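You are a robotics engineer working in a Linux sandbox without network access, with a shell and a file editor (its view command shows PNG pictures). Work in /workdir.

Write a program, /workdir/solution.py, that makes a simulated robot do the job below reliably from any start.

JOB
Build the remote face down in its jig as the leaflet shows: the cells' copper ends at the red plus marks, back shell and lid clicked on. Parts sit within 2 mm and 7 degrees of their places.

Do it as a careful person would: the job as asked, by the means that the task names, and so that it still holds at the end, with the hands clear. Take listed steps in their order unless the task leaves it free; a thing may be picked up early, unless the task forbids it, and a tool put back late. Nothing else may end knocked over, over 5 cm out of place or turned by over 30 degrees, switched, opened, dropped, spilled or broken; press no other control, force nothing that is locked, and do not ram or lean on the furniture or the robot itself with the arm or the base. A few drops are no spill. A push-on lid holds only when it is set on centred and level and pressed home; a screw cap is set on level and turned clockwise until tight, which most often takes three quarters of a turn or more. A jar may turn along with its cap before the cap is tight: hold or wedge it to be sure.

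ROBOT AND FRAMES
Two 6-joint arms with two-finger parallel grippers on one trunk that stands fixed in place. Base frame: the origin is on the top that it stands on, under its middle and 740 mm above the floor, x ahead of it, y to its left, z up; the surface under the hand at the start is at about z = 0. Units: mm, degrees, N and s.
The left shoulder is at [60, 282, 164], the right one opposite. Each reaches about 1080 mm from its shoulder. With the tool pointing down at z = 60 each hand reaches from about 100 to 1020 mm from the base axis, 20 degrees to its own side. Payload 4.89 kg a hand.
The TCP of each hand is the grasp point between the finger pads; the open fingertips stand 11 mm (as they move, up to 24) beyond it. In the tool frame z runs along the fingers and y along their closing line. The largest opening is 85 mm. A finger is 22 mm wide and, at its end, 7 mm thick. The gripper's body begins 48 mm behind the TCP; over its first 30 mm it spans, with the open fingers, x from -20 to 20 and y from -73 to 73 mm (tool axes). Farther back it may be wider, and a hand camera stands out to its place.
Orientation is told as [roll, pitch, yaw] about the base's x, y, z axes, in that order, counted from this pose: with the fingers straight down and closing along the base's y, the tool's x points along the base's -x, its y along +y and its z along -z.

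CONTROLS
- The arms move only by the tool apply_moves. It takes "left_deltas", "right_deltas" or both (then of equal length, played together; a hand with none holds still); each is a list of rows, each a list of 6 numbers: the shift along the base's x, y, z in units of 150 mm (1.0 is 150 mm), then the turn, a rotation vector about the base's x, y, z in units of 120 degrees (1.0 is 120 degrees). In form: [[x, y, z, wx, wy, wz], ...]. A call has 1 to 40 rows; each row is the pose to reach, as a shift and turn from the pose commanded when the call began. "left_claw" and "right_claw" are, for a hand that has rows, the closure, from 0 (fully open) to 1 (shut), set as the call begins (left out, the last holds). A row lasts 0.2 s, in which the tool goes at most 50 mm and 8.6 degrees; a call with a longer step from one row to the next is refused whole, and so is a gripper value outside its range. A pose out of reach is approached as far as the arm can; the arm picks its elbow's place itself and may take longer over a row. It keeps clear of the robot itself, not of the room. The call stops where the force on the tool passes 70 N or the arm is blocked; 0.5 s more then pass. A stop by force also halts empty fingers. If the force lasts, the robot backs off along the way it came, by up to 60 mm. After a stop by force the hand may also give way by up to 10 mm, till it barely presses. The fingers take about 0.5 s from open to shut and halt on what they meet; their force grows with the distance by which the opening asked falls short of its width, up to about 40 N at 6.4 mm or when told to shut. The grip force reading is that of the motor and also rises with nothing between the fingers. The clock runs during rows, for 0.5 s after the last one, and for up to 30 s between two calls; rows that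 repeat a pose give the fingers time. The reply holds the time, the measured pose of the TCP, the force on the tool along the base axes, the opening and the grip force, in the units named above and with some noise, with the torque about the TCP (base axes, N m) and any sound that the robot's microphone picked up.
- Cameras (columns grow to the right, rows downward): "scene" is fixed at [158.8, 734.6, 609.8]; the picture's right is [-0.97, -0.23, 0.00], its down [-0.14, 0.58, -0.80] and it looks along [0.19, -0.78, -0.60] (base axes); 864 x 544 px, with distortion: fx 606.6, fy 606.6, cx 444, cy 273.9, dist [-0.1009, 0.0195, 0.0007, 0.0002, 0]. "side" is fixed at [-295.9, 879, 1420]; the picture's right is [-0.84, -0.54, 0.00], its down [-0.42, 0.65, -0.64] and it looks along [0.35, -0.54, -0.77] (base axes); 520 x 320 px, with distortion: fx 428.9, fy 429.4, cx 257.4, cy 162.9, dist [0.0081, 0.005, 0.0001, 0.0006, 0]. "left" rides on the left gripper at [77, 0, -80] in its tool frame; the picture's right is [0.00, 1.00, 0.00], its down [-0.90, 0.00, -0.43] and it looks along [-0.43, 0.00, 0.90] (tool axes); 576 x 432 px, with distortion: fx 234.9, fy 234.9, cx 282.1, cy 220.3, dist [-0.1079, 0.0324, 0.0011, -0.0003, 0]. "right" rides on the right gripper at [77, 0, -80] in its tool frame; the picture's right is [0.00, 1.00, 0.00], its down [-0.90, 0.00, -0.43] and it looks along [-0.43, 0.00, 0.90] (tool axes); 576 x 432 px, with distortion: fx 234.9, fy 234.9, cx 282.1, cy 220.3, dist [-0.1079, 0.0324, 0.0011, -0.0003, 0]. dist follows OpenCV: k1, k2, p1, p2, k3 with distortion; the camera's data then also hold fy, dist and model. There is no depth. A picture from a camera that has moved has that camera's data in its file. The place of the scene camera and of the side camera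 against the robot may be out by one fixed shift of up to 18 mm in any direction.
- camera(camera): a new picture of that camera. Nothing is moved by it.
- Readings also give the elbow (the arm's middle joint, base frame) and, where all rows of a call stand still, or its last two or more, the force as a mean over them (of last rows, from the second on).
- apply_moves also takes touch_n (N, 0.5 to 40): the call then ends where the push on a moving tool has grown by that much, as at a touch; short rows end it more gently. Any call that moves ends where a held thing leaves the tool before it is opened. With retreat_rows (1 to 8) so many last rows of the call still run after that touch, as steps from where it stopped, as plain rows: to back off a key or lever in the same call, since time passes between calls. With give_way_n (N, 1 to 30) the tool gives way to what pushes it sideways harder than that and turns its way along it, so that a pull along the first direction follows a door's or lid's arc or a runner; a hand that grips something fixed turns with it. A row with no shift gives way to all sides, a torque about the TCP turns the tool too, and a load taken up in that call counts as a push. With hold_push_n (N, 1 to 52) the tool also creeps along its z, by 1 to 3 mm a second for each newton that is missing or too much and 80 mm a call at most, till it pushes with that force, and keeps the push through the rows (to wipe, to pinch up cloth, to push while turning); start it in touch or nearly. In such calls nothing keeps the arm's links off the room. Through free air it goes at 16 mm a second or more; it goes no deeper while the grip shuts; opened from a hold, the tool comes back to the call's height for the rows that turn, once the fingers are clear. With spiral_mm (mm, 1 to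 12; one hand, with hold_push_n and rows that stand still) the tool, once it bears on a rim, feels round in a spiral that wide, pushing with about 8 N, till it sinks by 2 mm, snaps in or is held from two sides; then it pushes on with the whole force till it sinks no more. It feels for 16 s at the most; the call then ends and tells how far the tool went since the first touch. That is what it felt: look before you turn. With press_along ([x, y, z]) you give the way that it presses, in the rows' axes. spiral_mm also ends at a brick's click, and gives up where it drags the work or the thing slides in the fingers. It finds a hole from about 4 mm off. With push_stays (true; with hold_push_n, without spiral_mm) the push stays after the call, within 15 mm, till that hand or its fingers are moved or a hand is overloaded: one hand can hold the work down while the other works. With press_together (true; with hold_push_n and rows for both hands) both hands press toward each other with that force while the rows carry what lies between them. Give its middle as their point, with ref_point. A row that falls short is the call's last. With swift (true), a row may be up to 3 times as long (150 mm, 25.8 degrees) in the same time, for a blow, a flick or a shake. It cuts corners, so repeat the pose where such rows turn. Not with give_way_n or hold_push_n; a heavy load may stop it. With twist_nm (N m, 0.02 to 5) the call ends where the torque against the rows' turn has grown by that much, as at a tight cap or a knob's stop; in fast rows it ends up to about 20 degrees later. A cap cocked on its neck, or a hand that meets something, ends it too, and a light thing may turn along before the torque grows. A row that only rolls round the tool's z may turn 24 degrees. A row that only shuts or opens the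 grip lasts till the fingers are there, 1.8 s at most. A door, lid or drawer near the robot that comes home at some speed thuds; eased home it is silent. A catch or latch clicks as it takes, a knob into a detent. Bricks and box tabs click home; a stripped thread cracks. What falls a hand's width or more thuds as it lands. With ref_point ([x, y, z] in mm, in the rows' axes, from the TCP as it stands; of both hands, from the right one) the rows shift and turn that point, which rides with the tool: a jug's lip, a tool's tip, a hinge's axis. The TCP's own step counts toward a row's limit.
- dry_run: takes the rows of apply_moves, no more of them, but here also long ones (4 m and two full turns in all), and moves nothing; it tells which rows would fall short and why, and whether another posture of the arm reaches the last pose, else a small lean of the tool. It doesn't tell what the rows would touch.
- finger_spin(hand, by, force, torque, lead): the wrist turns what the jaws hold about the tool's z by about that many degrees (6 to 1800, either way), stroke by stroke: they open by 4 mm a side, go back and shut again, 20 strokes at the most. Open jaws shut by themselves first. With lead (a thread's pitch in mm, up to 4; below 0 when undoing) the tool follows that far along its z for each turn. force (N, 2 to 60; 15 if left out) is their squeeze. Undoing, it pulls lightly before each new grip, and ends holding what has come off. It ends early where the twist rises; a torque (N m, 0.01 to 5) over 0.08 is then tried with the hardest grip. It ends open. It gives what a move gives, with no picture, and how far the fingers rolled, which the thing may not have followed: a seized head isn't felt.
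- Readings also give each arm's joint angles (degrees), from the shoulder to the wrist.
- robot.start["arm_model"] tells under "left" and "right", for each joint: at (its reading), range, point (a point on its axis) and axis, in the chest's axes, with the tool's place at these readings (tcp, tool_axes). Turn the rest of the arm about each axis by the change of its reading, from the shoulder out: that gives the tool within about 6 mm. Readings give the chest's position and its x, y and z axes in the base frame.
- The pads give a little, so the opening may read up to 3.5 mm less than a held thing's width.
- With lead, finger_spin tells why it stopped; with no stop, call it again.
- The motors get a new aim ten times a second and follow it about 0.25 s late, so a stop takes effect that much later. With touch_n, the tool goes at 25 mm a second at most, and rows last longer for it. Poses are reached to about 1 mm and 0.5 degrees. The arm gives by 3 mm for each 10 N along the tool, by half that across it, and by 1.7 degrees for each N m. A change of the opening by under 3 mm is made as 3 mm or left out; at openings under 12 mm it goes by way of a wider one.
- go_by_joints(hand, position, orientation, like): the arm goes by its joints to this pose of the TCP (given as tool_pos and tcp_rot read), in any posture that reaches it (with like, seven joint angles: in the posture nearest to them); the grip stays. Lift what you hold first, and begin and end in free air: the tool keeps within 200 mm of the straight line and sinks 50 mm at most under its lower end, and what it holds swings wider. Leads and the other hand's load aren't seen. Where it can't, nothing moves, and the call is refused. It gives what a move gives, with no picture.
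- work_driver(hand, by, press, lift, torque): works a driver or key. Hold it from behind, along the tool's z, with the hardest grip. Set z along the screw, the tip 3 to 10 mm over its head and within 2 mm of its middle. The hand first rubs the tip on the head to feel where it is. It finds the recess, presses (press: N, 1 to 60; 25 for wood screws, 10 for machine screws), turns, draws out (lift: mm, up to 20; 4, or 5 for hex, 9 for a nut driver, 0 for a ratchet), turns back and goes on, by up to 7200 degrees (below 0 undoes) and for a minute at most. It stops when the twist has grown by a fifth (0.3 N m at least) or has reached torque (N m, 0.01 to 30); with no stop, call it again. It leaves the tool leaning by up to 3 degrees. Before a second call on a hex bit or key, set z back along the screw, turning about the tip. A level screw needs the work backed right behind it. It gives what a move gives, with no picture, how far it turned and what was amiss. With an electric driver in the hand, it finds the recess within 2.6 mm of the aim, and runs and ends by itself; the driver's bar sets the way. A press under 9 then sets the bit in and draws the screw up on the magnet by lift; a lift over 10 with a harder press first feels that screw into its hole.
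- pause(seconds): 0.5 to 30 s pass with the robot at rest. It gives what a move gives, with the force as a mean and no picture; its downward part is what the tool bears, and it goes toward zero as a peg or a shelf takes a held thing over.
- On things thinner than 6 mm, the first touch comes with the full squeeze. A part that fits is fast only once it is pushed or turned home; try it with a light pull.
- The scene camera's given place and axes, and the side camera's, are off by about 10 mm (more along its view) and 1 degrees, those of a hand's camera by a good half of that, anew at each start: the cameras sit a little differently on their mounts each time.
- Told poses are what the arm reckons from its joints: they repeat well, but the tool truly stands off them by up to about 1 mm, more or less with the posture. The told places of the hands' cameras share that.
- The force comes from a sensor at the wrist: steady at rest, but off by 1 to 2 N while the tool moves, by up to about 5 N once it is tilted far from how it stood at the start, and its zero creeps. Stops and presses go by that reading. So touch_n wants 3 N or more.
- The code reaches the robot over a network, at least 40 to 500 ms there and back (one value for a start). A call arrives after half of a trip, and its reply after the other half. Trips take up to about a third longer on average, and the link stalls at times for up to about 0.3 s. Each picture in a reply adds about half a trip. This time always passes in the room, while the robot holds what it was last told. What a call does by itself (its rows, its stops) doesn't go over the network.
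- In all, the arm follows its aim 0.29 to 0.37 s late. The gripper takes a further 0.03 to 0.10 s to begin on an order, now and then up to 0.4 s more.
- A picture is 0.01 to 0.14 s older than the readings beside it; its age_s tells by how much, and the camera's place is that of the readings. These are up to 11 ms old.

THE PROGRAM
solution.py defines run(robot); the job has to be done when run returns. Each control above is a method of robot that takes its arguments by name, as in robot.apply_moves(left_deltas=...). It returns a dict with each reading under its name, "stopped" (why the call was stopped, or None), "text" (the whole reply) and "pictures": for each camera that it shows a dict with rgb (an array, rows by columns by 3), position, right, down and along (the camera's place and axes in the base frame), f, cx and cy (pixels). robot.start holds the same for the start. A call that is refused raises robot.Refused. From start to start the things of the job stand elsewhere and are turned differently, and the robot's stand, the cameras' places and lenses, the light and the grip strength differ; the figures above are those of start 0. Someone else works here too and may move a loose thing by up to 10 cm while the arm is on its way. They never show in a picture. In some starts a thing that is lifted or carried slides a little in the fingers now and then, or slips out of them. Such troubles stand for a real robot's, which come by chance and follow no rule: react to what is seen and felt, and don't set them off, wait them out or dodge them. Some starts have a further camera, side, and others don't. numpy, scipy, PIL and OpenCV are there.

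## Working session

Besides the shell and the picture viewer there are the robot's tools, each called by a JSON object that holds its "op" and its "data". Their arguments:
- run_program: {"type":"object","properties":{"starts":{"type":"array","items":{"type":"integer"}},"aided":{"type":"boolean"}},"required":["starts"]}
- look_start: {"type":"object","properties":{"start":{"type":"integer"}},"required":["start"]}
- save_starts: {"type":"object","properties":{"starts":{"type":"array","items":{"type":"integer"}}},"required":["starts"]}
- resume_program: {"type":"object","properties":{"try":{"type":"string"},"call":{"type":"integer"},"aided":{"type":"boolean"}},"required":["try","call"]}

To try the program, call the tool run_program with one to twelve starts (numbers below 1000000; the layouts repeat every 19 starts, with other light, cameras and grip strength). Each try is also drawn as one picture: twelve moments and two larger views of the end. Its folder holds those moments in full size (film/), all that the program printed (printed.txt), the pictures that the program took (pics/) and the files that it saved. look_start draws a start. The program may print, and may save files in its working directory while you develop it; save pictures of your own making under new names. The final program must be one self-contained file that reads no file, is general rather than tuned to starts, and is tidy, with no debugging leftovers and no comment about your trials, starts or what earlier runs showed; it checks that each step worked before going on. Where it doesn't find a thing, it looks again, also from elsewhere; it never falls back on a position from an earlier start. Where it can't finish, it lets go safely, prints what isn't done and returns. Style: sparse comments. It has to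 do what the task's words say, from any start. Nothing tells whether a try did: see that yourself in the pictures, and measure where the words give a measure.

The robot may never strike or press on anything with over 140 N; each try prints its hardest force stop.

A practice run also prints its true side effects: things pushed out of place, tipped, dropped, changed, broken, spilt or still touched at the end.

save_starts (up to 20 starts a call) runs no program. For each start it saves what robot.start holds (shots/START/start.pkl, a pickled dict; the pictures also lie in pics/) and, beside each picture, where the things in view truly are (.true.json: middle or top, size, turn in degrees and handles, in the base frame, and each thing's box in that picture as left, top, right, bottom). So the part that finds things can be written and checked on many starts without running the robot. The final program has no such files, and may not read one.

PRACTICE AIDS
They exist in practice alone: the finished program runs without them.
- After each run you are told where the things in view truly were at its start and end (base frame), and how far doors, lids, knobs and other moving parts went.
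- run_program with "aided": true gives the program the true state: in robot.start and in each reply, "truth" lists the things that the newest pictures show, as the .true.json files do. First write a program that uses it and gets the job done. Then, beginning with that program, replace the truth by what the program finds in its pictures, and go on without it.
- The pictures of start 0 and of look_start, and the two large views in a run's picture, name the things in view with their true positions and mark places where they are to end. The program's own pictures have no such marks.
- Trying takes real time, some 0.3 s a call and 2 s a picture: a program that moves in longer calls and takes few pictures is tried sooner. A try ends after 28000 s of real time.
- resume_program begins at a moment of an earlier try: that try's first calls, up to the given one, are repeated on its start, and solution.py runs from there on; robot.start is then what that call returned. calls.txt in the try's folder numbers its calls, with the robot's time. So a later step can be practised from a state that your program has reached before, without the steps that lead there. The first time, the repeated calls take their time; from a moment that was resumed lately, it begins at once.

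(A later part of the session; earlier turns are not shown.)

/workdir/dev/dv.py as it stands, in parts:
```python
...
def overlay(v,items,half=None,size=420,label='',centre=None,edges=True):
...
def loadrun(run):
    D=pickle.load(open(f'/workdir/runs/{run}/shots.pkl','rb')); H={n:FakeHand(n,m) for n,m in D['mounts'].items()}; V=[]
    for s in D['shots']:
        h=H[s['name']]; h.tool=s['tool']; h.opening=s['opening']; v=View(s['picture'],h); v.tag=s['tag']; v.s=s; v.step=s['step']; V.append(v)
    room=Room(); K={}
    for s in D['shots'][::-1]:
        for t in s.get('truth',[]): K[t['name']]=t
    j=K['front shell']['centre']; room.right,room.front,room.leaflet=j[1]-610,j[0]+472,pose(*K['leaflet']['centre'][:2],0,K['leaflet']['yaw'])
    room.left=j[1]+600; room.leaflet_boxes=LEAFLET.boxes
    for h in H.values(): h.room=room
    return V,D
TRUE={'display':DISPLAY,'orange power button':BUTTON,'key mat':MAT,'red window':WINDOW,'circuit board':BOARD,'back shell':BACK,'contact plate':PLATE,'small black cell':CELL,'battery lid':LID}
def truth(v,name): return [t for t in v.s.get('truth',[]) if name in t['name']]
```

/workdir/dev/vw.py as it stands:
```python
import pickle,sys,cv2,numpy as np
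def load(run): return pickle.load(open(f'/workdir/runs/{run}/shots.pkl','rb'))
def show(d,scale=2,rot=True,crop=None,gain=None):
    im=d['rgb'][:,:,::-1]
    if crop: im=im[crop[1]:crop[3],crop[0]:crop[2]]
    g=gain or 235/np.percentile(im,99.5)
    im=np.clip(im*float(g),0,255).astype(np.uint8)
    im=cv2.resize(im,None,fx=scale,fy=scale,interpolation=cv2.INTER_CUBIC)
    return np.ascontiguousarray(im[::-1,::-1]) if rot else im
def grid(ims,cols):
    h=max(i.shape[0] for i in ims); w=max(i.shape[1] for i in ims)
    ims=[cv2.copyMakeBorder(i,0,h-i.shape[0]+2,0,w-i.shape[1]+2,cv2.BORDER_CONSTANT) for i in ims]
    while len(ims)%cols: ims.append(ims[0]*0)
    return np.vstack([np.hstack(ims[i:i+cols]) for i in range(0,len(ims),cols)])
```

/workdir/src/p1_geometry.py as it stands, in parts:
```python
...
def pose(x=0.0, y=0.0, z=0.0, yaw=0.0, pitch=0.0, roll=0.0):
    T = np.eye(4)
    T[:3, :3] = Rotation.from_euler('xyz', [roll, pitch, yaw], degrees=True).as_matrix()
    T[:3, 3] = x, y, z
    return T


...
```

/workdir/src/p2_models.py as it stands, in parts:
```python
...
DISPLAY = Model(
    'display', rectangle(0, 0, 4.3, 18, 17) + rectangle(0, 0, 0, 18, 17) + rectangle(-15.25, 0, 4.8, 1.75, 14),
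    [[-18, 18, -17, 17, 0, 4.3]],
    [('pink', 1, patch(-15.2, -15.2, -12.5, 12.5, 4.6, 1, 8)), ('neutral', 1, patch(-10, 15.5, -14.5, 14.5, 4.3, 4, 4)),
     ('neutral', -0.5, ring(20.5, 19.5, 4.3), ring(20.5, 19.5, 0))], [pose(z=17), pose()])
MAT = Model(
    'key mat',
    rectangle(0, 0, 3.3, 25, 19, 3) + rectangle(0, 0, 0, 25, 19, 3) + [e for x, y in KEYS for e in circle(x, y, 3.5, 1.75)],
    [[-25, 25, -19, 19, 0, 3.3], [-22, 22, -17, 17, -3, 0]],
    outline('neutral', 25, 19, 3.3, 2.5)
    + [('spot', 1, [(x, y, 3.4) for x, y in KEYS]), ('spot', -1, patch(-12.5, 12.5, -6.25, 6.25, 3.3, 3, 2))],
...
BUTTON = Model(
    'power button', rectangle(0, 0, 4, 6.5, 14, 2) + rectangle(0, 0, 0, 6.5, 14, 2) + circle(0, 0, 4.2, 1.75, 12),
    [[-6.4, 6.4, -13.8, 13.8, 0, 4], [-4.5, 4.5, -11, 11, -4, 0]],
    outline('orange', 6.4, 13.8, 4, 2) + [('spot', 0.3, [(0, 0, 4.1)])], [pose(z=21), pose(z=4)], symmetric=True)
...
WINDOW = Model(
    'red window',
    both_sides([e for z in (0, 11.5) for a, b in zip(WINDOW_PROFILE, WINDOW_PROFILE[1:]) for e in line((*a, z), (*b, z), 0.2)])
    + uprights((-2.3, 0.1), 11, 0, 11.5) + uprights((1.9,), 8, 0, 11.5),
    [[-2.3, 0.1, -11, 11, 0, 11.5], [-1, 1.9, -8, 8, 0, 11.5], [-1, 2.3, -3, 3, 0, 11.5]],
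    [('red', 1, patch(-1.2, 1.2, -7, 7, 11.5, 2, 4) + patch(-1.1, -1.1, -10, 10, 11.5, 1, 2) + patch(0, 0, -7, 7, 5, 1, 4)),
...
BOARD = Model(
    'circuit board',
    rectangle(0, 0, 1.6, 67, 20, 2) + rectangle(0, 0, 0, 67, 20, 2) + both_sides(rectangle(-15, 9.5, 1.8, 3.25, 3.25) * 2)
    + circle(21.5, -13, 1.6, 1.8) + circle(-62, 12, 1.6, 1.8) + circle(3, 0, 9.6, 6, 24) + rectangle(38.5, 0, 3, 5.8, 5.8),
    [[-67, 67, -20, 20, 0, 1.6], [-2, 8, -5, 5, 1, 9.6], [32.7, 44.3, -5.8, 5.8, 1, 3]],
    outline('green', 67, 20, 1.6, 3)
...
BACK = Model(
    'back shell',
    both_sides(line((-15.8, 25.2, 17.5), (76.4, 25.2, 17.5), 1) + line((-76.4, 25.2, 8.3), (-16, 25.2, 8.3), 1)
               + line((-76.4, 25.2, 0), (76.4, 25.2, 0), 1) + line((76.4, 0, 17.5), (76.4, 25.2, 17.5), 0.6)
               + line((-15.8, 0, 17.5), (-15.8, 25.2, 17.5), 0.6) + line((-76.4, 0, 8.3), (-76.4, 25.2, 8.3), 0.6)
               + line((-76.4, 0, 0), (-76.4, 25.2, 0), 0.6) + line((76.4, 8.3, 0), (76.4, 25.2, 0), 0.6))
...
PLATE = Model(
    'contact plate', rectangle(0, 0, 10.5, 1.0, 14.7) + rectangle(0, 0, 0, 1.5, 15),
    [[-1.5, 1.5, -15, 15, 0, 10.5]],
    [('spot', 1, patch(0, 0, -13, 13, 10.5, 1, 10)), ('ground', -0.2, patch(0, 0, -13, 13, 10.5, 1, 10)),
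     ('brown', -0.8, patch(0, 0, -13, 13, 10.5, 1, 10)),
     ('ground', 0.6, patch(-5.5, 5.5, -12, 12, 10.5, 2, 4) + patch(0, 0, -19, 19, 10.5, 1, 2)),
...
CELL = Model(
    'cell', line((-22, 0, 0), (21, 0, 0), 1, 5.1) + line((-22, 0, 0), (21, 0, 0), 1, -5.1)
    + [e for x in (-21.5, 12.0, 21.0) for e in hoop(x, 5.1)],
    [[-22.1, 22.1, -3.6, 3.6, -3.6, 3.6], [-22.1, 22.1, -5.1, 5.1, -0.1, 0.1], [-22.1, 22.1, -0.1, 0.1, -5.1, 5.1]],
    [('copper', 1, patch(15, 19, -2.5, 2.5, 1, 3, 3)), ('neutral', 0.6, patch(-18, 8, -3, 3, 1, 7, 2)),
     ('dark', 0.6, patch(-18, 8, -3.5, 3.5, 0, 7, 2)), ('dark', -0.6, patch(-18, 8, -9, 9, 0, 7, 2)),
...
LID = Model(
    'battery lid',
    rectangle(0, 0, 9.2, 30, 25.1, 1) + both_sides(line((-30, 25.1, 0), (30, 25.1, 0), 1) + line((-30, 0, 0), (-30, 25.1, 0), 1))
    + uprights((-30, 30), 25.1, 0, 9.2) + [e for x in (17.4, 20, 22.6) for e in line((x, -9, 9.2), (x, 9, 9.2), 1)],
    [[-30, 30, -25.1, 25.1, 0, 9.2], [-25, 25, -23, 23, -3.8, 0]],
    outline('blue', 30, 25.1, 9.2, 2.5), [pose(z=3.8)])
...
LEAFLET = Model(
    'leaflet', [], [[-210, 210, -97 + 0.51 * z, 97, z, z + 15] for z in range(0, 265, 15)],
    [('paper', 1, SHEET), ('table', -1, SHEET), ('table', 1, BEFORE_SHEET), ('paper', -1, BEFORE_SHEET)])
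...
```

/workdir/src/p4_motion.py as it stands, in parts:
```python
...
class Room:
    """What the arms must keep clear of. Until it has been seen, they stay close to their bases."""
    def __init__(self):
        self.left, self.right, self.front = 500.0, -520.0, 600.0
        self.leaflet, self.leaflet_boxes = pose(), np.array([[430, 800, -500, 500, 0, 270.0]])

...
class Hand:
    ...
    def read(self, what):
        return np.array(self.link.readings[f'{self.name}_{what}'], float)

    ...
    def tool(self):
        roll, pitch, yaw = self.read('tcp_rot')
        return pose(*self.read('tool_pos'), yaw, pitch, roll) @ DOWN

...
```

{"op": "run_program", "data": {"starts": [0,1,2,3,4,5,8,9,12,14,16,18], "aided": true}}

```text
start 0: the program ran to its end; ended at 13 s after 8 calls; force stops 0; side effects: none; picture: runs/014_start0/film.png
truly, at the start (base frame, mm): display middle [301.0, 211.0, 19.0], turned -56.0 degrees; key mat middle [258.0, 274.0, 20.0], turned -56.0 degrees; orange power button middle [221.0, 328.0, 21.0], turned -56.0 degrees; red window middle [440.0, 88.0, 6.0], turned -94.0 degrees; circuit board middle [345.0, 280.0, 22.0], turned -56.0 degrees; contact plate middle [140.0, -91.0, 5.0], turned 159.0 degrees; small black cell middle [216.0, -332.0, 19.0], turned -83.0 degrees; small black cell middle [226.0, -416.0, 19.0], turned -83.0 degrees; back shell middle [288.0, -298.0, 19.0], turned -83.0 degrees; battery lid middle [409.0, -425.0, 6.0], turned -156.0 degrees; leaflet middle [613.0, -26.0, 133.0], turned -86.0 degrees; left parts board middle [306.0, 265.0, 9.0], turned -56.0 degrees
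truly, at the end (base frame, mm): display middle [301.0, 211.0, 19.0], turned -56.0 degrees; key mat middle [258.0, 274.0, 20.0], turned -56.0 degrees; orange power button middle [221.0, 328.0, 21.0], turned -56.0 degrees; red window middle [440.0, 88.0, 6.0], turned -94.0 degrees; circuit board middle [345.0, 280.0, 22.0], turned -56.0 degrees; contact plate middle [140.0, -91.0, 5.0], turned 159.0 degrees; small black cell middle [216.0, -332.0, 19.0], turned -83.0 degrees; small black cell middle [226.0, -416.0, 19.0], turned -83.0 degrees; back shell middle [288.0, -298.0, 19.0], turned -83.0 degrees; battery lid middle [409.0, -425.0, 6.0], turned -156.0 degrees; right parts board middle [254.0, -348.0, 14.0], turned -83.0 degrees; front shell middle [278.0, -45.0, 14.0], turned -90.0 degrees; leaflet middle [613.0, -26.0, 133.0], turned -86.0 degrees
  hand.travel(hand.looking_at(jig[:3, 3] * [1, 1, 0], distance, yaw, lean))
    ~~~~~~~~~~~^^^^^^^^^^^^^^^^^^^^^^^^^^^^^^^^^^^^^^^^^^^^^^^^^^^^^^^^^^^^^^
  File "solution.py", line 930, in travel
    raise Stuck(f'the {self.name} arm has no free way')
<run_path>.Stuck: the right arm has no free way

start 1: the program ran to its end; ended at 13 s after 8 calls; force stops 0; side effects: none; picture: runs/014_start1/film.png
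truly, at the start (base frame, mm): display middle [189.0, 225.0, 19.0], turned -101.0 degrees; key mat middle [204.0, 301.0, 20.0], turned -101.0 degrees; orange power button middle [216.0, 365.0, 21.0], turned -101.0 degrees; red window middle [282.0, 341.0, 14.0], turned -5.0 degrees; circuit board middle [269.0, 243.0, 22.0], turned -101.0 degrees; contact plate middle [486.0, -363.0, 5.0], turned 11.0 degrees; small black cell middle [241.0, -270.0, 19.0], turned -100.0 degrees; small black cell middle [227.0, -354.0, 19.0], turned -100.0 degrees; back shell middle [320.0, -258.0, 19.0], turned -100.0 degrees; battery lid middle [461.0, -446.0, 6.0], turned -99.0 degrees; leaflet middle [575.0, -35.0, 133.0], turned -83.0 degrees; front shell middle [278.0, -45.0, 14.0], turned -90.0 degrees; right parts board middle [273.0, -296.0, 14.0], turned -100.0 degrees
truly, at the end (base frame, mm): display middle [189.0, 225.0, 19.0], turned -101.0 degrees; key mat middle [204.0, 301.0, 20.0], turned -101.0 degrees; orange power button middle [216.0, 365.0, 21.0], turned -101.0 degrees; red window middle [282.0, 341.0, 14.0], turned -5.0 degrees; circuit board middle [269.0, 243.0, 22.0], turned -101.0 degrees; contact plate middle [486.0, -363.0, 5.0], turned 11.0 degrees; small black cell middle [241.0, -270.0, 19.0], turned -100.0 degrees; small black cell middle [227.0, -354.0, 19.0], turned -100.0 degrees; back shell middle [320.0, -258.0, 19.0], turned -100.0 degrees; battery lid middle [461.0, -446.0, 6.0], turned -99.0 degrees; right parts board middle [273.0, -296.0, 14.0], turned -100.0 degrees; front shell middle [278.0, -45.0, 14.0], turned -90.0 degrees; leaflet middle [575.0, -35.0, 133.0], turned -83.0 degrees
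  hand.travel(hand.looking_at(jig[:3, 3] * [1, 1, 0], distance, yaw, lean))
    ~~~~~~~~~~~^^^^^^^^^^^^^^^^^^^^^^^^^^^^^^^^^^^^^^^^^^^^^^^^^^^^^^^^^^^^^^
  File "solution.py", line 930, in travel
    raise Stuck(f'the {self.name} arm has no free way')
<run_path>.Stuck: the right arm has no free way

start 2: the program ran to its end; ended at 14 s after 8 calls; force stops 0; side effects: none; picture: runs/014_start2/film.png
truly, at the start (base frame, mm): display middle [341.0, 216.0, 19.0], turned -86.0 degrees; key mat middle [336.0, 292.0, 20.0], turned -86.0 degrees; orange power button middle [331.0, 357.0, 21.0], turned -86.0 degrees; red window middle [139.0, 306.0, 6.0], turned -18.0 degrees; circuit board middle [414.0, 253.0, 22.0], turned -86.0 degrees; contact plate middle [414.0, -24.0, 5.0], turned -58.0 degrees; small black cell middle [308.0, -331.0, 19.0], turned -106.0 degrees; small black cell middle [283.0, -412.0, 19.0], turned -106.0 degrees; back shell middle [411.0, -362.0, 19.0], turned 162.0 degrees; battery lid middle [327.0, -515.0, 9.0], turned -122.0 degrees; left parts board middle [373.0, 260.0, 9.0], turned -86.0 degrees; leaflet middle [582.0, 11.0, 133.0], turned -93.0 degrees; right parts board middle [336.0, -360.0, 14.0], turned -106.0 degrees
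truly, at the end (base frame, mm): display middle [341.0, 216.0, 19.0], turned -86.0 degrees; key mat middle [336.0, 292.0, 20.0], turned -86.0 degrees; orange power button middle [331.0, 357.0, 21.0], turned -86.0 degrees; red window middle [139.0, 306.0, 6.0], turned -18.0 degrees; circuit board middle [414.0, 253.0, 22.0], turned -86.0 degrees; contact plate middle [414.0, -24.0, 5.0], turned -58.0 degrees; small black cell middle [308.0, -331.0, 19.0], turned -106.0 degrees; small black cell middle [283.0, -412.0, 19.0], turned -106.0 degrees; back shell middle [411.0, -362.0, 19.0], turned 162.0 degrees; battery lid middle [327.0, -515.0, 9.0], turned -122.0 degrees; right parts board middle [336.0, -360.0, 14.0], turned -106.0 degrees; front shell middle [278.0, -45.0, 14.0], turned -90.0 degrees; leaflet middle [582.0, 11.0, 133.0], turned -93.0 degrees
  hand.travel(hand.looking_at(jig[:3, 3] * [1, 1, 0], distance, yaw, lean))
    ~~~~~~~~~~~^^^^^^^^^^^^^^^^^^^^^^^^^^^^^^^^^^^^^^^^^^^^^^^^^^^^^^^^^^^^^^
  File "solution.py", line 930, in travel
    raise Stuck(f'the {self.name} arm has no free way')
<run_path>.Stuck: the right arm has no free way

start 3: the program ran to its end; ended at 13 s after 8 calls; force stops 0; side effects: none; picture: runs/014_start3/film.png
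truly, at the start (base frame, mm): display middle [188.0, 248.0, 19.0], turned -89.0 degrees; key mat middle [187.0, 325.0, 20.0], turned -89.0 degrees; orange power button middle [186.0, 390.0, 21.0], turned -89.0 degrees; red window middle [419.0, 367.0, 6.0], turned -7.0 degrees; circuit board middle [262.0, 281.0, 22.0], turned -89.0 degrees; contact plate middle [390.0, -11.0, 5.0], turned -104.0 degrees; small black cell middle [302.0, -195.0, 19.0], turned -90.0 degrees; small black cell middle [302.0, -280.0, 19.0], turned -90.0 degrees; back shell middle [438.0, -251.0, 15.0], turned -78.0 degrees; battery lid middle [446.0, -405.0, 6.0], turned -69.0 degrees; leaflet middle [581.0, 104.0, 133.0], turned -104.0 degrees; right parts board middle [338.0, -215.0, 14.0], turned -90.0 degrees; front shell middle [278.0, 55.0, 14.0], turned -90.0 degrees; left parts board middle [222.0, 290.0, 9.0], turned -89.0 degrees
truly, at the end (base frame, mm): display middle [188.0, 248.0, 19.0], turned -89.0 degrees; key mat middle [187.0, 325.0, 20.0], turned -89.0 degrees; orange power button middle [186.0, 390.0, 21.0], turned -89.0 degrees; red window middle [419.0, 367.0, 6.0], turned -7.0 degrees; circuit board middle [262.0, 281.0, 22.0], turned -89.0 degrees; contact plate middle [390.0, -11.0, 5.0], turned -104.0 degrees; small black cell middle [302.0, -195.0, 19.0], turned -90.0 degrees; small black cell middle [302.0, -280.0, 19.0], turned -90.0 degrees; back shell middle [438.0, -251.0, 15.0], turned -78.0 degrees; battery lid middle [446.0, -405.0, 6.0], turned -69.0 degrees; right parts board middle [338.0, -215.0, 14.0], turned -90.0 degrees; front shell middle [278.0, 55.0, 14.0], turned -90.0 degrees
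  hand.travel(hand.looking_at(jig[:3, 3] * [1, 1, 0], distance, yaw, lean))
    ~~~~~~~~~~~^^^^^^^^^^^^^^^^^^^^^^^^^^^^^^^^^^^^^^^^^^^^^^^^^^^^^^^^^^^^^^
  File "solution.py", line 930, in travel
    raise Stuck(f'the {self.name} arm has no free way')
<run_path>.Stuck: the right arm has no free way

start 4: the program ran to its end; ended at 12 s after 8 calls; force stops 0; side effects: none; picture: runs/014_start4/film.png
truly, at the start (base frame, mm): display middle [179.0, 176.0, 19.0], turned -93.0 degrees; key mat middle [183.0, 253.0, 20.0], turned -93.0 degrees; orange power button middle [186.0, 318.0, 21.0], turned -93.0 degrees; red window middle [392.0, 256.0, 6.0], turned 151.0 degrees; circuit board middle [256.0, 204.0, 22.0], turned -93.0 degrees; contact plate middle [215.0, -194.0, 5.0], turned -123.0 degrees; small black cell middle [302.0, -295.0, 19.0], turned -90.0 degrees; small black cell middle [302.0, -380.0, 19.0], turned -90.0 degrees; back shell middle [454.0, -161.0, 11.0], turned 90.0 degrees; battery lid middle [451.0, -433.0, 6.0], turned 77.0 degrees; leaflet middle [603.0, 1.0, 133.0], turned -87.0 degrees; right parts board middle [338.0, -315.0, 14.0], turned -90.0 degrees; front shell middle [278.0, -45.0, 14.0], turned -90.0 degrees
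truly, at the end (base frame, mm): display middle [179.0, 176.0, 19.0], turned -93.0 degrees; key mat middle [183.0, 253.0, 20.0], turned -93.0 degrees; orange power button middle [186.0, 318.0, 21.0], turned -93.0 degrees; red window middle [392.0, 256.0, 6.0], turned 151.0 degrees; circuit board middle [256.0, 204.0, 22.0], turned -93.0 degrees; contact plate middle [215.0, -194.0, 5.0], turned -123.0 degrees; small black cell middle [302.0, -295.0, 19.0], turned -90.0 degrees; small black cell middle [302.0, -380.0, 19.0], turned -90.0 degrees; back shell middle [454.0, -161.0, 11.0], turned 90.0 degrees; battery lid middle [451.0, -433.0, 6.0], turned 77.0 degrees; right parts board middle [338.0, -315.0, 14.0], turned -90.0 degrees; front shell middle [278.0, -45.0, 14.0], turned -90.0 degrees; leaflet middle [603.0, 1.0, 133.0], turned -87.0 degrees
  hand.travel(hand.looking_at(jig[:3, 3] * [1, 1, 0], distance, yaw, lean))
    ~~~~~~~~~~~^^^^^^^^^^^^^^^^^^^^^^^^^^^^^^^^^^^^^^^^^^^^^^^^^^^^^^^^^^^^^^
  File "solution.py", line 930, in travel
    raise Stuck(f'the {self.name} arm has no free way')
<run_path>.Stuck: the right arm has no free way

start 5: the program ran to its end; ended at 14 s after 8 calls; force stops 0; side effects: none; picture: runs/014_start5/film.png
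truly, at the start (base frame, mm): display middle [203.0, 314.0, 19.0], turned -120.0 degrees; key mat middle [242.0, 380.0, 20.0], turned -120.0 degrees; orange power button middle [274.0, 436.0, 21.0], turned -120.0 degrees; red window middle [167.0, -11.0, 6.0], turned -87.0 degrees; circuit board middle [284.0, 304.0, 22.0], turned -120.0 degrees; contact plate middle [370.0, -203.0, 5.0], turned -34.0 degrees; small black cell middle [176.0, -178.0, 19.0], turned -102.0 degrees; small black cell middle [159.0, -262.0, 19.0], turned -102.0 degrees; back shell middle [256.0, -169.0, 19.0], turned -102.0 degrees; battery lid middle [502.0, -161.0, 6.0], turned 97.0 degrees; leaflet middle [536.0, 188.0, 133.0], turned -83.0 degrees; front shell middle [278.0, 55.0, 14.0], turned -90.0 degrees; right parts board middle [207.0, -205.0, 14.0], turned -102.0 degrees
truly, at the end (base frame, mm): display middle [203.0, 314.0, 19.0], turned -120.0 degrees; key mat middle [242.0, 380.0, 20.0], turned -120.0 degrees; orange power button middle [274.0, 436.0, 21.0], turned -120.0 degrees; red window middle [167.0, -11.0, 6.0], turned -87.0 degrees; circuit board middle [284.0, 304.0, 22.0], turned -120.0 degrees; contact plate middle [370.0, -203.0, 5.0], turned -34.0 degrees; small black cell middle [176.0, -178.0, 19.0], turned -102.0 degrees; small black cell middle [159.0, -262.0, 19.0], turned -102.0 degrees; back shell middle [256.0, -169.0, 19.0], turned -102.0 degrees; battery lid middle [502.0, -161.0, 6.0], turned 97.0 degrees; right parts board middle [207.0, -205.0, 14.0], turned -102.0 degrees; front shell middle [278.0, 55.0, 14.0], turned -90.0 degrees
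  hand.travel(hand.looking_at(jig[:3, 3] * [1, 1, 0], distance, yaw, lean))
    ~~~~~~~~~~~^^^^^^^^^^^^^^^^^^^^^^^^^^^^^^^^^^^^^^^^^^^^^^^^^^^^^^^^^^^^^^
  File "solution.py", line 930, in travel
    raise Stuck(f'the {self.name} arm has no free way')
<run_path>.Stuck: the right arm has no free way

start 8: the program ran to its end; ended at 15 s after 8 calls; force stops 0; side effects: none; picture: runs/014_start8/film.png
truly, at the start (base frame, mm): display middle [217.0, 196.0, 19.0], turned -105.0 degrees; key mat middle [237.0, 271.0, 20.0], turned -105.0 degrees; orange power button middle [253.0, 333.0, 21.0], turned -105.0 degrees; red window middle [342.0, -28.0, 6.0], turned -175.0 degrees; circuit board middle [298.0, 208.0, 22.0], turned -105.0 degrees; contact plate middle [445.0, -118.0, 5.0], turned 155.0 degrees; small black cell middle [302.0, -295.0, 19.0], turned -90.0 degrees; small black cell middle [302.0, -380.0, 19.0], turned -90.0 degrees; back shell middle [333.0, -167.0, 17.0], turned -180.0 degrees; battery lid middle [461.0, -320.0, 6.0], turned 32.0 degrees; leaflet middle [617.0, -128.0, 133.0], turned -91.0 degrees; right parts board middle [338.0, -315.0, 14.0], turned -90.0 degrees; left parts board middle [261.0, 228.0, 9.0], turned -105.0 degrees; front shell middle [278.0, -45.0, 14.0], turned -90.0 degrees
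truly, at the end (base frame, mm): display middle [217.0, 196.0, 19.0], turned -105.0 degrees; key mat middle [237.0, 271.0, 20.0], turned -105.0 degrees; orange power button middle [253.0, 333.0, 21.0], turned -105.0 degrees; red window middle [342.0, -28.0, 6.0], turned -175.0 degrees; circuit board middle [298.0, 208.0, 22.0], turned -105.0 degrees; contact plate middle [445.0, -118.0, 5.0], turned 155.0 degrees; small black cell middle [302.0, -295.0, 19.0], turned -90.0 degrees; small black cell middle [302.0, -380.0, 19.0], turned -90.0 degrees; back shell middle [333.0, -167.0, 17.0], turned -180.0 degrees; battery lid middle [461.0, -320.0, 6.0], turned 32.0 degrees; right parts board middle [338.0, -315.0, 14.0], turned -90.0 degrees; front shell middle [278.0, -45.0, 14.0], turned -90.0 degrees; leaflet middle [617.0, -128.0, 133.0], turned -91.0 degrees
  hand.travel(hand.looking_at(jig[:3, 3] * [1, 1, 0], distance, yaw, lean))
    ~~~~~~~~~~~^^^^^^^^^^^^^^^^^^^^^^^^^^^^^^^^^^^^^^^^^^^^^^^^^^^^^^^^^^^^^^
  File "solution.py", line 930, in travel
    raise Stuck(f'the {self.name} arm has no free way')
<run_path>.Stuck: the right arm has no free way

start 9: the program ran to its end; ended at 14 s after 8 calls; force stops 0; side effects: none; picture: runs/014_start9/film.png
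truly, at the start (base frame, mm): display middle [220.0, 239.0, 19.0], turned -101.0 degrees; key mat middle [234.0, 315.0, 20.0], turned -101.0 degrees; orange power button middle [246.0, 378.0, 21.0], turned -101.0 degrees; red window middle [305.0, 402.0, 2.0], turned -59.0 degrees; circuit board middle [299.0, 257.0, 22.0], turned -101.0 degrees; contact plate middle [263.0, 117.0, 5.0], turned 86.0 degrees; small black cell middle [246.0, -318.0, 19.0], turned -69.0 degrees; small black cell middle [276.0, -397.0, 19.0], turned -69.0 degrees; back shell middle [308.0, -268.0, 19.0], turned -69.0 degrees; battery lid middle [504.0, -424.0, 6.0], turned -22.0 degrees; leaflet middle [563.0, -90.0, 133.0], turned -88.0 degrees; front shell middle [278.0, -45.0, 14.0], turned -90.0 degrees; right parts board middle [287.0, -324.0, 14.0], turned -69.0 degrees; left parts board middle [262.0, 274.0, 9.0], turned -101.0 degrees
truly, at the end (base frame, mm): display middle [220.0, 239.0, 19.0], turned -101.0 degrees; key mat middle [234.0, 315.0, 20.0], turned -101.0 degrees; orange power button middle [246.0, 378.0, 21.0], turned -101.0 degrees; red window middle [305.0, 402.0, 2.0], turned -59.0 degrees; circuit board middle [299.0, 257.0, 22.0], turned -101.0 degrees; contact plate middle [263.0, 117.0, 5.0], turned 86.0 degrees; small black cell middle [246.0, -318.0, 19.0], turned -69.0 degrees; small black cell middle [276.0, -397.0, 19.0], turned -69.0 degrees; back shell middle [308.0, -268.0, 19.0], turned -69.0 degrees; battery lid middle [504.0, -424.0, 6.0], turned -22.0 degrees; right parts board middle [287.0, -324.0, 14.0], turned -69.0 degrees; leaflet middle [563.0, -90.0, 133.0], turned -88.0 degrees; front shell middle [278.0, -45.0, 14.0], turned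 -90.0 degrees
  hand.travel(hand.looking_at(jig[:3, 3] * [1, 1, 0], distance, yaw, lean))
    ~~~~~~~~~~~^^^^^^^^^^^^^^^^^^^^^^^^^^^^^^^^^^^^^^^^^^^^^^^^^^^^^^^^^^^^^^
  File "solution.py", line 930, in travel
    raise Stuck(f'the {self.name} arm has no free way')
<run_path>.Stuck: the right arm has no free way

start 12: the program ran to its end; ended at 11 s after 8 calls; force stops 0; side effects: none; picture: runs/014_start12/film.png
truly, at the start (base frame, mm): display middle [223.0, 167.0, 19.0], turned -100.0 degrees; key mat middle [236.0, 243.0, 20.0], turned -100.0 degrees; orange power button middle [247.0, 307.0, 21.0], turned -100.0 degrees; red window middle [328.0, 59.0, 2.0], turned 93.0 degrees; circuit board middle [303.0, 186.0, 22.0], turned -100.0 degrees; contact plate middle [168.0, -270.0, 5.0], turned -42.0 degrees; small black cell middle [326.0, -323.0, 19.0], turned -98.0 degrees; small black cell middle [313.0, -407.0, 19.0], turned -98.0 degrees; back shell middle [404.0, -309.0, 19.0], turned -98.0 degrees; battery lid middle [380.0, -579.0, 6.0], turned 104.0 degrees; leaflet middle [596.0, -42.0, 133.0], turned -95.0 degrees; right parts board middle [358.0, -348.0, 14.0], turned -98.0 degrees; left parts board middle [265.0, 202.0, 9.0], turned -100.0 degrees; front shell middle [278.0, -95.0, 14.0], turned -90.0 degrees
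truly, at the end (base frame, mm): display middle [223.0, 167.0, 19.0], turned -100.0 degrees; key mat middle [236.0, 243.0, 20.0], turned -100.0 degrees; orange power button middle [247.0, 307.0, 21.0], turned -100.0 degrees; red window middle [328.0, 59.0, 2.0], turned 93.0 degrees; circuit board middle [303.0, 186.0, 22.0], turned -100.0 degrees; contact plate middle [168.0, -270.0, 5.0], turned -42.0 degrees; small black cell middle [326.0, -323.0, 19.0], turned -98.0 degrees; small black cell middle [313.0, -407.0, 19.0], turned -98.0 degrees; back shell middle [404.0, -309.0, 19.0], turned -98.0 degrees; battery lid middle [380.0, -579.0, 6.0], turned 104.0 degrees; right parts board middle [358.0, -348.0, 14.0], turned -98.0 degrees; front shell middle [278.0, -95.0, 14.0], turned -90.0 degrees; leaflet middle [596.0, -42.0, 133.0], turned -95.0 degrees
  hand.travel(hand.looking_at(jig[:3, 3] * [1, 1, 0], distance, yaw, lean))
    ~~~~~~~~~~~^^^^^^^^^^^^^^^^^^^^^^^^^^^^^^^^^^^^^^^^^^^^^^^^^^^^^^^^^^^^^^
  File "solution.py", line 930, in travel
    raise Stuck(f'the {self.name} arm has no free way')
<run_path>.Stuck: the right arm has no free way

start 14: the program ran to its end; ended at 12 s after 8 calls; force stops 0; side effects: none; picture: runs/014_start14/film.png
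truly, at the start (base frame, mm): display middle [298.0, 206.0, 19.0], turned -90.0 degrees; key mat middle [298.0, 283.0, 20.0], turned -90.0 degrees; orange power button middle [299.0, 348.0, 21.0], turned -90.0 degrees; red window middle [340.0, 86.0, 6.0], turned -117.0 degrees; circuit board middle [373.0, 238.0, 22.0], turned -90.0 degrees; contact plate middle [481.0, -339.0, 5.0], turned 139.0 degrees; small black cell middle [258.0, -350.0, 19.0], turned -80.0 degrees; small black cell middle [273.0, -434.0, 19.0], turned -80.0 degrees; back shell middle [293.0, -221.0, 15.0], turned 7.0 degrees; battery lid middle [393.0, -425.0, 12.0], turned -163.0 degrees; leaflet middle [570.0, 12.0, 133.0], turned -83.0 degrees; front shell middle [278.0, -45.0, 14.0], turned -90.0 degrees; right parts board middle [296.0, -364.0, 14.0], turned -80.0 degrees; left parts board middle [333.0, 248.0, 9.0], turned -90.0 degrees
truly, at the end (base frame, mm): display middle [298.0, 206.0, 19.0], turned -90.0 degrees; key mat middle [298.0, 283.0, 20.0], turned -90.0 degrees; orange power button middle [299.0, 348.0, 21.0], turned -90.0 degrees; red window middle [340.0, 86.0, 6.0], turned -117.0 degrees; circuit board middle [373.0, 238.0, 22.0], turned -90.0 degrees; contact plate middle [481.0, -339.0, 5.0], turned 139.0 degrees; small black cell middle [258.0, -350.0, 19.0], turned -80.0 degrees; small black cell middle [273.0, -434.0, 19.0], turned -80.0 degrees; back shell middle [293.0, -221.0, 15.0], turned 7.0 degrees; battery lid middle [393.0, -425.0, 12.0], turned -163.0 degrees; right parts board middle [296.0, -364.0, 14.0], turned -80.0 degrees; front shell middle [278.0, -45.0, 14.0], turned -90.0 degrees; leaflet middle [570.0, 12.0, 133.0], turned -83.0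 degrees
  hand.travel(hand.looking_at(jig[:3, 3] * [1, 1, 0], distance, yaw, lean))
    ~~~~~~~~~~~^^^^^^^^^^^^^^^^^^^^^^^^^^^^^^^^^^^^^^^^^^^^^^^^^^^^^^^^^^^^^^
  File "solution.py", line 930, in travel
    raise Stuck(f'the {self.name} arm has no free way')
<run_path>.Stuck: the right arm has no free way

start 16: the program ran to its end; ended at 13 s after 8 calls; force stops 0; side effects: none; picture: runs/014_start16/film.png
truly, at the start (base frame, mm): display middle [187.0, 164.0, 19.0], turned -98.0 degrees; key mat middle [198.0, 241.0, 20.0], turned -98.0 degrees; orange power button middle [208.0, 305.0, 21.0], turned -98.0 degrees; red window middle [438.0, 353.0, 6.0], turned 102.0 degrees; circuit board middle [266.0, 186.0, 22.0], turned -98.0 degrees; small black cell middle [254.0, -287.0, 19.0], turned -85.0 degrees; small black cell middle [261.0, -372.0, 19.0], turned -85.0 degrees; back shell middle [327.0, -256.0, 19.0], turned -85.0 degrees; battery lid middle [389.0, -442.0, 8.0], turned -66.0 degrees; leaflet middle [563.0, -140.0, 133.0], turned -73.0 degrees; front shell middle [278.0, -45.0, 14.0], turned -90.0 degrees; right parts board middle [291.0, -304.0, 14.0], turned -85.0 degrees
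truly, at the end (base frame, mm): display middle [187.0, 164.0, 19.0], turned -98.0 degrees; key mat middle [198.0, 241.0, 20.0], turned -98.0 degrees; orange power button middle [208.0, 305.0, 21.0], turned -98.0 degrees; red window middle [438.0, 353.0, 6.0], turned 102.0 degrees; circuit board middle [266.0, 186.0, 22.0], turned -98.0 degrees; contact plate middle [275.0, -442.0, 11.0], turned -178.0 degrees; small black cell middle [254.0, -287.0, 19.0], turned -85.0 degrees; small black cell middle [261.0, -372.0, 19.0], turned -85.0 degrees; back shell middle [327.0, -256.0, 19.0], turned -85.0 degrees; battery lid middle [389.0, -442.0, 8.0], turned -66.0 degrees; right parts board middle [291.0, -304.0, 14.0], turned -85.0 degrees; leaflet middle [563.0, -140.0, 133.0], turned -73.0 degrees; front shell middle [278.0, -45.0, 14.0], turned -90.0 degrees
  hand.travel(hand.looking_at(jig[:3, 3] * [1, 1, 0], distance, yaw, lean))
    ~~~~~~~~~~~^^^^^^^^^^^^^^^^^^^^^^^^^^^^^^^^^^^^^^^^^^^^^^^^^^^^^^^^^^^^^^
  File "solution.py", line 930, in travel
    raise Stuck(f'the {self.name} arm has no free way')
<run_path>.Stuck: the right arm has no free way

start 18: the program ran to its end; ended at 574 s after 308 calls; force stops 0; side effects: none; picture: runs/014_start18/film.png
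truly, at the start (base frame, mm): display middle [244.0, 214.0, 19.0], turned -69.0 degrees; key mat middle [217.0, 286.0, 20.0], turned -69.0 degrees; orange power button middle [194.0, 347.0, 21.0], turned -69.0 degrees; red window middle [348.0, 177.0, 14.0], turned 157.0 degrees; circuit board middle [303.0, 271.0, 22.0], turned -69.0 degrees; contact plate middle [254.0, -110.0, 12.0], turned 38.0 degrees; small black cell middle [268.0, -230.0, 19.0], turned -90.0 degrees; small black cell middle [268.0, -315.0, 19.0], turned -90.0 degrees; back shell middle [344.0, -205.0, 19.0], turned -90.0 degrees; battery lid middle [337.0, -473.0, 6.0], turned 179.0 degrees; leaflet middle [521.0, 87.0, 133.0], turned -90.0 degrees; right parts board middle [303.0, -250.0, 14.0], turned -90.0 degrees; left parts board middle [262.0, 266.0, 9.0], turned -69.0 degrees; front shell middle [228.0, 5.0, 14.0], turned -90.0 degrees
truly, at the end (base frame, mm): display middle [228.0, -40.0, 13.0], turned -90.0 degrees; key mat middle [229.0, 36.0, 11.0], turned -90.0 degrees; orange power button middle [228.0, -4.0, 12.0], turned -89.0 degrees; circuit board middle [229.0, 6.0, 21.0], turned -90.0 degrees; small black cell middle [219.0, 49.0, 26.0], turned 91.0 degrees; small black cell middle [238.0, 49.0, 26.0], turned -90.0 degrees; back shell middle [228.0, 5.0, 23.0], turned -90.0 degrees; battery lid middle [228.0, 52.0, 28.0], turned -90.0 degrees
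```

```bash
cd /workdir && python - <<'E'
p='src/p4_motion.py'; s=open(p).read()
s=s.replace("pose(), np.array([[430, 800, -500, 500, 0, 270.0]])","pose(525, yaw=-90), LEAFLET.boxes * [3, 3, 1, 1, 1, 1]")
open(p,'w').write(s)
E
grep -v "true" runs/014_start18/log.txt | cut -c1-150 | grep -vE "\] (seen|jig|held|joint|part|at) "
```

```text
[8] overview 1.60 <224.2 9.8 1.9 r0.1 p0.4 y-89.7>
[14] close [1.57 1.75 1.72] <225.1 9.6 0.5 r-0.1 p0.4 y-89.7> <230.7 9.7 -1.0 r-0.1 p0.2 y-89.7> <223.9 4.5 -0.9 r-0.5 p-0.1 y-89.6>
[14] calib right <228.2 5.8 0.3 r-0.1 p0.1 y-90.2> 0.76 [-2.5   3.04  0.1  -0.   -0.39  0.47]
[33] overview 1.79 <225.6 -2.0 4.3 r-0.0 p0.2 y-90.0>
[39] close [1.66 1.8  1.82] <227.0 -2.1 5.9 r-0.1 p0.3 y-90.3> <233.6 -0.3 4.8 r-0.3 p0.1 y-90.0> <219.8 5.4 5.0 r0.2 p0.2 y-90.0>
[39] calib left <227.7 5.1 -0.2 r-0.0 p-0.0 y-90.1> 0.83 [ 8.43  0.5   6.03 -0.04 -0.4  -0.11]
[54] room <519.5 86.8 0.0 r0.0 p0.0 y-89.4> 612.96 -601.96 697.85
[54] spot back shell 1.88 <343.8 -204.3 13.3 r0.1 p0.9 y-90.2>
[54] spot circuit board 1.81 <302.2 271.7 16.9 r-0.7 p-0.0 y-69.1>
[54] spot battery lid 1.81 <337.2 -472.7 3.4 r1.6 p-0.4 y179.0>
[54] spot key mat 1.82 <215.6 286.1 18.7 r1.0 p-0.5 y110.7>
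[54] spot display 1.73 <242.3 215.2 13.7 r-3.5 p-0.3 y-68.6>
[54] spot cell 1.55 <267.7 -314.6 16.0 r2.3 p-2.8 y-88.8>
[54] spot cell 1.35 <267.5 -227.3 13.2 r-2.2 p2.5 y-91.4>
[54] spot power button 1.88 <195.6 344.7 23.1 r-1.9 p0.7 y108.2>
[54] spot red window 1.59 <348.6 178.0 4.5 r-3.3 p-0.0 y156.9>
[54] spot contact plate 1.63 <252.3 -110.7 6.0 r0.8 p7.2 y33.7>
[54] == display (wall 339s, robot 84s)
[63] grip [-0.27  0.1   0.63  0.2  -0.1  -0.05] 33.90 20.1 [ 0.  -0.3 -0.2]
[69] down False 5.53 [-0.95 -0.18  5.39 -0.04 -0.12  0.26] [-0.6 -0.5 -0.2]
[74] press 8 True 0.40 [-0.3  0.   0.1]
[77] pressed [0.03 0.19 0.27 0.27 0.71 0.42] 0.65
[77] == power button (wall 489s, robot 152s)
[87] grip [ 0.21  0.17 -0.13 -0.1  -0.    0.01] 28.20 25.1 [0.1 0.1 0.3]
[93] down False 0.83 [ 0.56 -0.16  1.67  0.12 -0.38 -0.2 ] [ 0.3 -0.1 -0.1]
[98] press 8 True 0.51 [0.6 0.  1.1]
[101] pressed [-0.19  0.11 -0.21 -0.04 -0.65 -0.41] 0.95
[101] == key mat (wall 641s, robot 195s)
[110] grip [-0.34  0.38  0.06 -0.2  -0.3   0.17] 38.10 20.7 [ 0.3  0.2 -0.1]
[116] down False 6.07 [-0.47 -0.51  6.16  0.26  0.12  0.32] [0.3 0.  0.1]
[121] press 8 True 0.17 [0.  0.1 1.1]
[124] pressed [-0.03 -0.17 -0.    0.06 -0.41 -0.22] 0.73
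[124] == red window (wall 784s, robot 235s)
[133] grip [ 0.08  0.32 -0.21  0.3  -0.1   0.03] 4.50 50.2 [0.5 0.1 0.4]
[139] down False 0.00 [ 0.38  0.2  -0.01  0.04  0.08 -0.01] [-0.1  0.4  1.3]
[144] press 8 True 0.69 [ 0.5 -0.1  0.9]
[147] pressed [ 0.44  0.41 -0.07  0.01  0.09 -0.1 ] 0.54
[147] == circuit board (wall 935s, robot 272s)
[156] grip [-0.23 -0.34  0.49 -0.1   0.3  -0.02] 12.20 38.6 [ 0.2 -0.7  0. ]
[162] down False 0.00 [ 0.08  0.51 -0.5   0.33 -0.28  0.11] [-0.3 -0.4  1.2]
[167] press 8 True 0.61 [-0.2 -0.2  0.7]
[170] pressed [-0.28  0.89  0.09  0.09  0.17 -0.16] 0.77
[170] == back shell (wall 1080s, robot 311s)
[179] grip [-0.05 -0.14 -0.57  0.2  -0.2   0.05] 50.60 52.7 [ 0.  -0.2 -0.2]
[185] down True 0.00 [-0.3   0.43  4.74  0.28 -0.99 -0.38] [0.1 0.  0.3]
[187] down False 0.00 [ 0.26 -0.34  1.56 -0.02  0.61  0.12] [0.2 0.5 4.2]
[192] press 8 True 2.01 [-0.2  0.4  1.2]
[194] press 20 True 1.91 [-0.5 -0.1  2.1]
[196] press 30 True 1.71 [-0.4 -0.4  2.9]
[198] KEY heard snap
[198] press 40 True 0.61 [-0.5 -0.2  3.5]
[201] pressed [ 0.53  0.68  0.38  1.03  0.71 -0.08] 0.55
[201] == contact plate (wall 1401s, robot 370s)
[210] grip [ 0.11  0.07  0.09  0.26 -0.31  0.3 ] 3.20 48.6 [ 0.2 -0.1  0.5]
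[216] down False 13.32 [ 0.38  0.3  13.83  0.   -0.04  0.13] [-0.2  3.4  2.3]
[221] press 8 True -0.17 [0.2 0.1 1.4]
[224] pressed [ 0.23  0.16  0.08  0.12  0.02 -0.27] 0.52
[224] == cell (wall 1548s, robot 410s)
[234] grip [ 0.17 -0.43  0.03 -0.2   0.1   0.29] 9.90 37.1 [-0.3 -0.3 -0.4]
[240] down False 0.00 [ 0.07 -0.05 -0.44 -0.25  0.37  0.16] [0.2 0.4 2.5]
[245] press 8 True -0.20 [-0.4 -0.5  1.2]
[248] pressed [ 0.54 -0.16 -0.09 -0.01  0.16  0.83] 0.60
[248] == cell (wall 1710s, robot 457s)
[249] DRY left hand would fall short: row 18 (row 18: joint 6 at its end (1 is at the shoulder); short by 4.0 mm and 47.0 degrees; another posture of 
[253] DRY left hand would fall short: row 12, 13, 14, 15, 16, 17 (row 12: joint 6 at its end (1 is at the shoulder); short by 16.0 mm and 140.0 degree
[254] DRY left hand would fall short: row 6, 7, 8, 9, 10, 11, 12, 13, 14, 15, 16 (row 6: joint 6 at its end (1 is at the shoulder); short by 1.0 mm an
[264] grip [ 0.32 -0.18 -0.5   0.    0.4  -0.03] 9.90 44.0 [ 1.8 -0.2  0.3]
[270] down False 1.62 [0.28 0.36 1.94 0.06 0.06 0.15] [-0.1  0.7  0.2]
[275] press 8 True -0.40 [0.4 0.1 1.3]
[278] pressed [-0.09 -0.49 -0.29 -0.    0.25 -0.18] 0.68
[278] == battery lid (wall 1889s, robot 512s)
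[287] grip [ 0.08 -0.4   0.63  0.1  -0.   -0.08] 50.60 53.2 [0.4 0.1 0.3]
[293] down False 0.00 [-0.18  0.57  0.96  0.12  0.27 -0.02] [-0.4 -0.4  5.3]
[298] press 8 True 1.75 [0.  0.4 1.7]
[300] press 20 True 1.45 [0.3 0.6 3.3]
[302] KEY heard snap
[302] press 30 True 0.65 [ 0.1 -0.6  3. ]
[304] press 40 True 0.55 [-0.7  0.1  4. ]
[307] pressed [0.08 0.55 0.23 0.   0.01 0.13] 0.76
[308] == end (wall 2139s, robot 574s)
```

```bash
cd /workdir && sed -n '/== contact plate/,/== cell/p' runs/014_start18/log.txt | cut -c1-170; sed -n '/^\[248\] == cell/,/^\[264\]/p' runs/014_start18/log.txt | cut -c1-120; grep -E "held|jig " runs/014_start18/log.txt | cut -c1-80 | paste - - - | cut -c1-220
```

```text
[201] == contact plate (wall 1401s, robot 370s)
[204]   true aside [254.0, -110.0, 12.0] 38.00 8
[204] seen 1.36 <252.7 -109.6 10.9 r-1.2 p-6.5 y40.4>
[204] part <254.3 -109.6 8.0 r-0.0 p-0.0 y41.4> 1
[207]   true hover [254.0, -110.0, 12.0] 38.00 8
[207] seen 1.53 <254.0 -108.6 9.3 r-2.0 p1.2 y37.8>
[207] joint 1.37 1.47
[207] part <255.3 -110.0 6.6 r-7.5 p1.0 y37.5> 2
[210] grip [ 0.11  0.07  0.09  0.26 -0.31  0.3 ] 3.20 48.6 [ 0.2 -0.1  0.5]
[212]   true lifted [254.0, -110.0, 53.0] 36.00 9
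[212] held [ 18.95   0.01  -1.08  -0.27 -35.78  -1.4 ] 0.42 3.20
[214]   true over [228.0, 72.0, 41.0] 91.00 38
[214] held [-0.3   0.14 -0.01 -0.15  0.1  -0.51] 0.50 3.20
[214] jig [ 0.05  0.38  0.26 -0.01  0.02  0.09] 0.78
[216] down False 13.32 [ 0.38  0.3  13.83  0.   -0.04  0.13] [-0.2  3.4  2.3]
[221] press 8 True -0.17 [0.2 0.1 1.4]
[224]   true pressed [228.0, 73.0, 26.0] 89.00 0
[224] pressed [ 0.23  0.16  0.08  0.12  0.02 -0.27] 0.52
[224] == cell (wall 1548s, robot 410s)
[248] == cell (wall 1710s, robot 457s)
[249] DRY left hand would fall short: row 18 (row 18: joint 6 at its end (1 is at the shoulder); short by 4.0 mm and 47.
[252]   true aside [268.0, -230.0, 19.0] -90.00 10
[252] seen 1.58 <268.1 -229.9 19.7 r-4.0 p-0.1 y-90.4>
[252] part <267.8 -229.8 19.0 r0.0 p0.0 y-90.6> 1
[253] DRY left hand would fall short: row 12, 13, 14, 15, 16, 17 (row 12: joint 6 at its end (1 is at the shoulder); sho
[254] DRY left hand would fall short: row 6, 7, 8, 9, 10, 11, 12, 13, 14, 15, 16 (row 6: joint 6 at its end (1 is at the
[258]   true aside [268.0, -230.0, 19.0] -90.00 10
[258] seen 1.57 <268.8 -229.3 18.1 r0.6 p-1.0 y-91.0>
[258] part <268.4 -229.2 18.9 r-0.0 p0.0 y-90.1> 1
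[261]   true hover [268.0, -230.0, 19.0] -90.00 10
[261] seen 1.50 <268.6 -229.8 18.1 r-1.4 p-0.4 y-90.6>
[261] joint 1.51 1.51
[261] part <268.6 -229.3 18.8 r0.0 p0.0 y-90.5> 2
[264] grip [ 0.32 -0.18 -0.5   0.    0.4  -0.03] 9.90 44.0 [ 1.8 -0.2  0.3]
[65] held [-0.16  0.14  0.15  0.1   0.57 -0.08] 0.57 33.90	[67] held [-0.04 -0.17  0.17 -0.17 -0.21 -0.15] 0.53 33.90	[67] jig [ 0.    0.2  -0.18 -0.04  0.01  0.01] 0.87
[89] held [-0.57 -0.03  0.27  0.06  1.03  0.09] 0.74 28.20	[91] held [ 0.3   0.11  0.05  0.09 -0.58 -0.25] 0.67 28.20	[91] jig [-0.07  0.01  0.39 -0.02 -0.04  0.11] 0.79
[112] held [-0.4   0.41  0.04 -0.   -0.36  0.52] 0.73 38.10	[114] held [-0.01  0.07  0.13  0.02 -0.35 -0.13] 0.76 38.10	[114] jig [ 0.28  0.    0.26  0.   -0.07 -0.  ] 0.77
[135] held [ 0.42  0.2   0.07  0.07 -0.47  0.79] 0.49 4.50	[137] held [-0.12  0.07  0.04  0.09  0.13  0.04] 0.47 4.50	[137] jig [ 0.    0.27  0.45 -0.02  0.11  0.06] 0.74
[158] held [-0.14 -0.25  0.56  0.13 -0.43 -0.18] 0.65 12.20	[160] held [-0.22  0.08  0.07 -0.26  0.22 -0.32] 0.51 12.20	[160] jig [-0.05 -0.02  0.16 -0.01 -0.07  0.01] 0.71
[181] held [ 0.28 -0.37 -0.27 -0.42 -0.68  0.13] 0.59 50.60	[183] held [-0.01  0.14  0.17  0.24  0.45 -0.08] 0.55 50.60	[183] jig [ 0.08  0.13  0.05 -0.01 -0.04  0.02] 0.63
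[212] held [ 18.95   0.01  -1.08  -0.27 -35.78  -1.4 ] 0.42 3.20	[214] held [-0.3   0.14 -0.01 -0.15  0.1  -0.51] 0.50 3.20	[214] jig [ 0.05  0.38  0.26 -0.01  0.02  0.09] 0.78
[236] held [ 0.13 -0.14 -0.   -0.01  0.38 -0.09] 0.72 9.90	[238] held [ 0.01 -0.14  0.1   0.   -0.02  0.24] 0.69 9.90	[238] jig [ 0.27  0.14  0.16 -0.    0.01 -0.04] 0.57
[266] held [-0.23  0.38  0.05 -0.01 -0.02 -0.5 ] 0.54 9.90	[268] held [-0.07 -0.25  0.16 -0.    0.15  0.22] 0.57 9.90	[268] jig [ 0.63  0.33  0.24  0.   -0.03 -0.15] 0.69
[289] held [ 0.07 -0.39  0.05  0.13 -0.54  0.02] 0.62 50.60	[291] held [-0.02  0.06  0.38  0.33 -0.39  0.09] 0.65 50.60	[291] jig [-0.19  0.16 -0.22  0.01  0.    0.16] 0.62
```

```bash
cd /workdir/dev && python - <<'E'
s=open('dv.py').read()
old=s[s.index("    room=Room(); K={}"):s.index("    for h in H.values(): h.room=room")]
new='''    room=Room(); K={}
    if 'state' in D:
        r=D['state']['room']; room.left,room.right,room.front=r[:3]; room.leaflet=np.array(r[3]); room.leaflet_boxes=LEAFLET.boxes
    else:
        for s in D['shots'][::-1]:
            for t in s.get('truth',[]): K[t['name']]=t
        j=K['front shell']['centre']; room.right,room.front,room.leaflet=j[1]-610,j[0]+472,pose(*K['leaflet']['centre'][:2],0,K['leaflet']['yaw'])
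        room.left=j[1]+600; room.leaflet_boxes=LEAFLET.boxes
'''
s=s.replace(old,new)+"\nMODELS=[DISPLAY,BUTTON,MAT,WINDOW,BOARD,BACK,PLATE,CELL,CELL,LID]; NAME={m:n for n,m in TRUE.items()}\n"
open('dv.py','w').write(s)
E
cat > ld.py <<'E'
"""ld.py RUN steps: held views with the assumed load"""
from dv import *
ims=[]
for run in sys.argv[2:]:
    V,D=loadrun(run)
    for v in V:
        if v.s['load'] is not None and v.step in eval(sys.argv[1]+','):
            M=MODELS[v.step]; T=v.tool@v.s['load']
            ims.append(overlay(v,[(M,T)],None,300,f"{v.s['call']} {v.tag}",edges=False)); ims.append(overlay(v,[(M,T)],None,300,''))
cv2.imwrite('../tmp/a.png',grid(ims[:24],4))
E
python ld.py 3,6 014_start18
```

```text
(no output)
```

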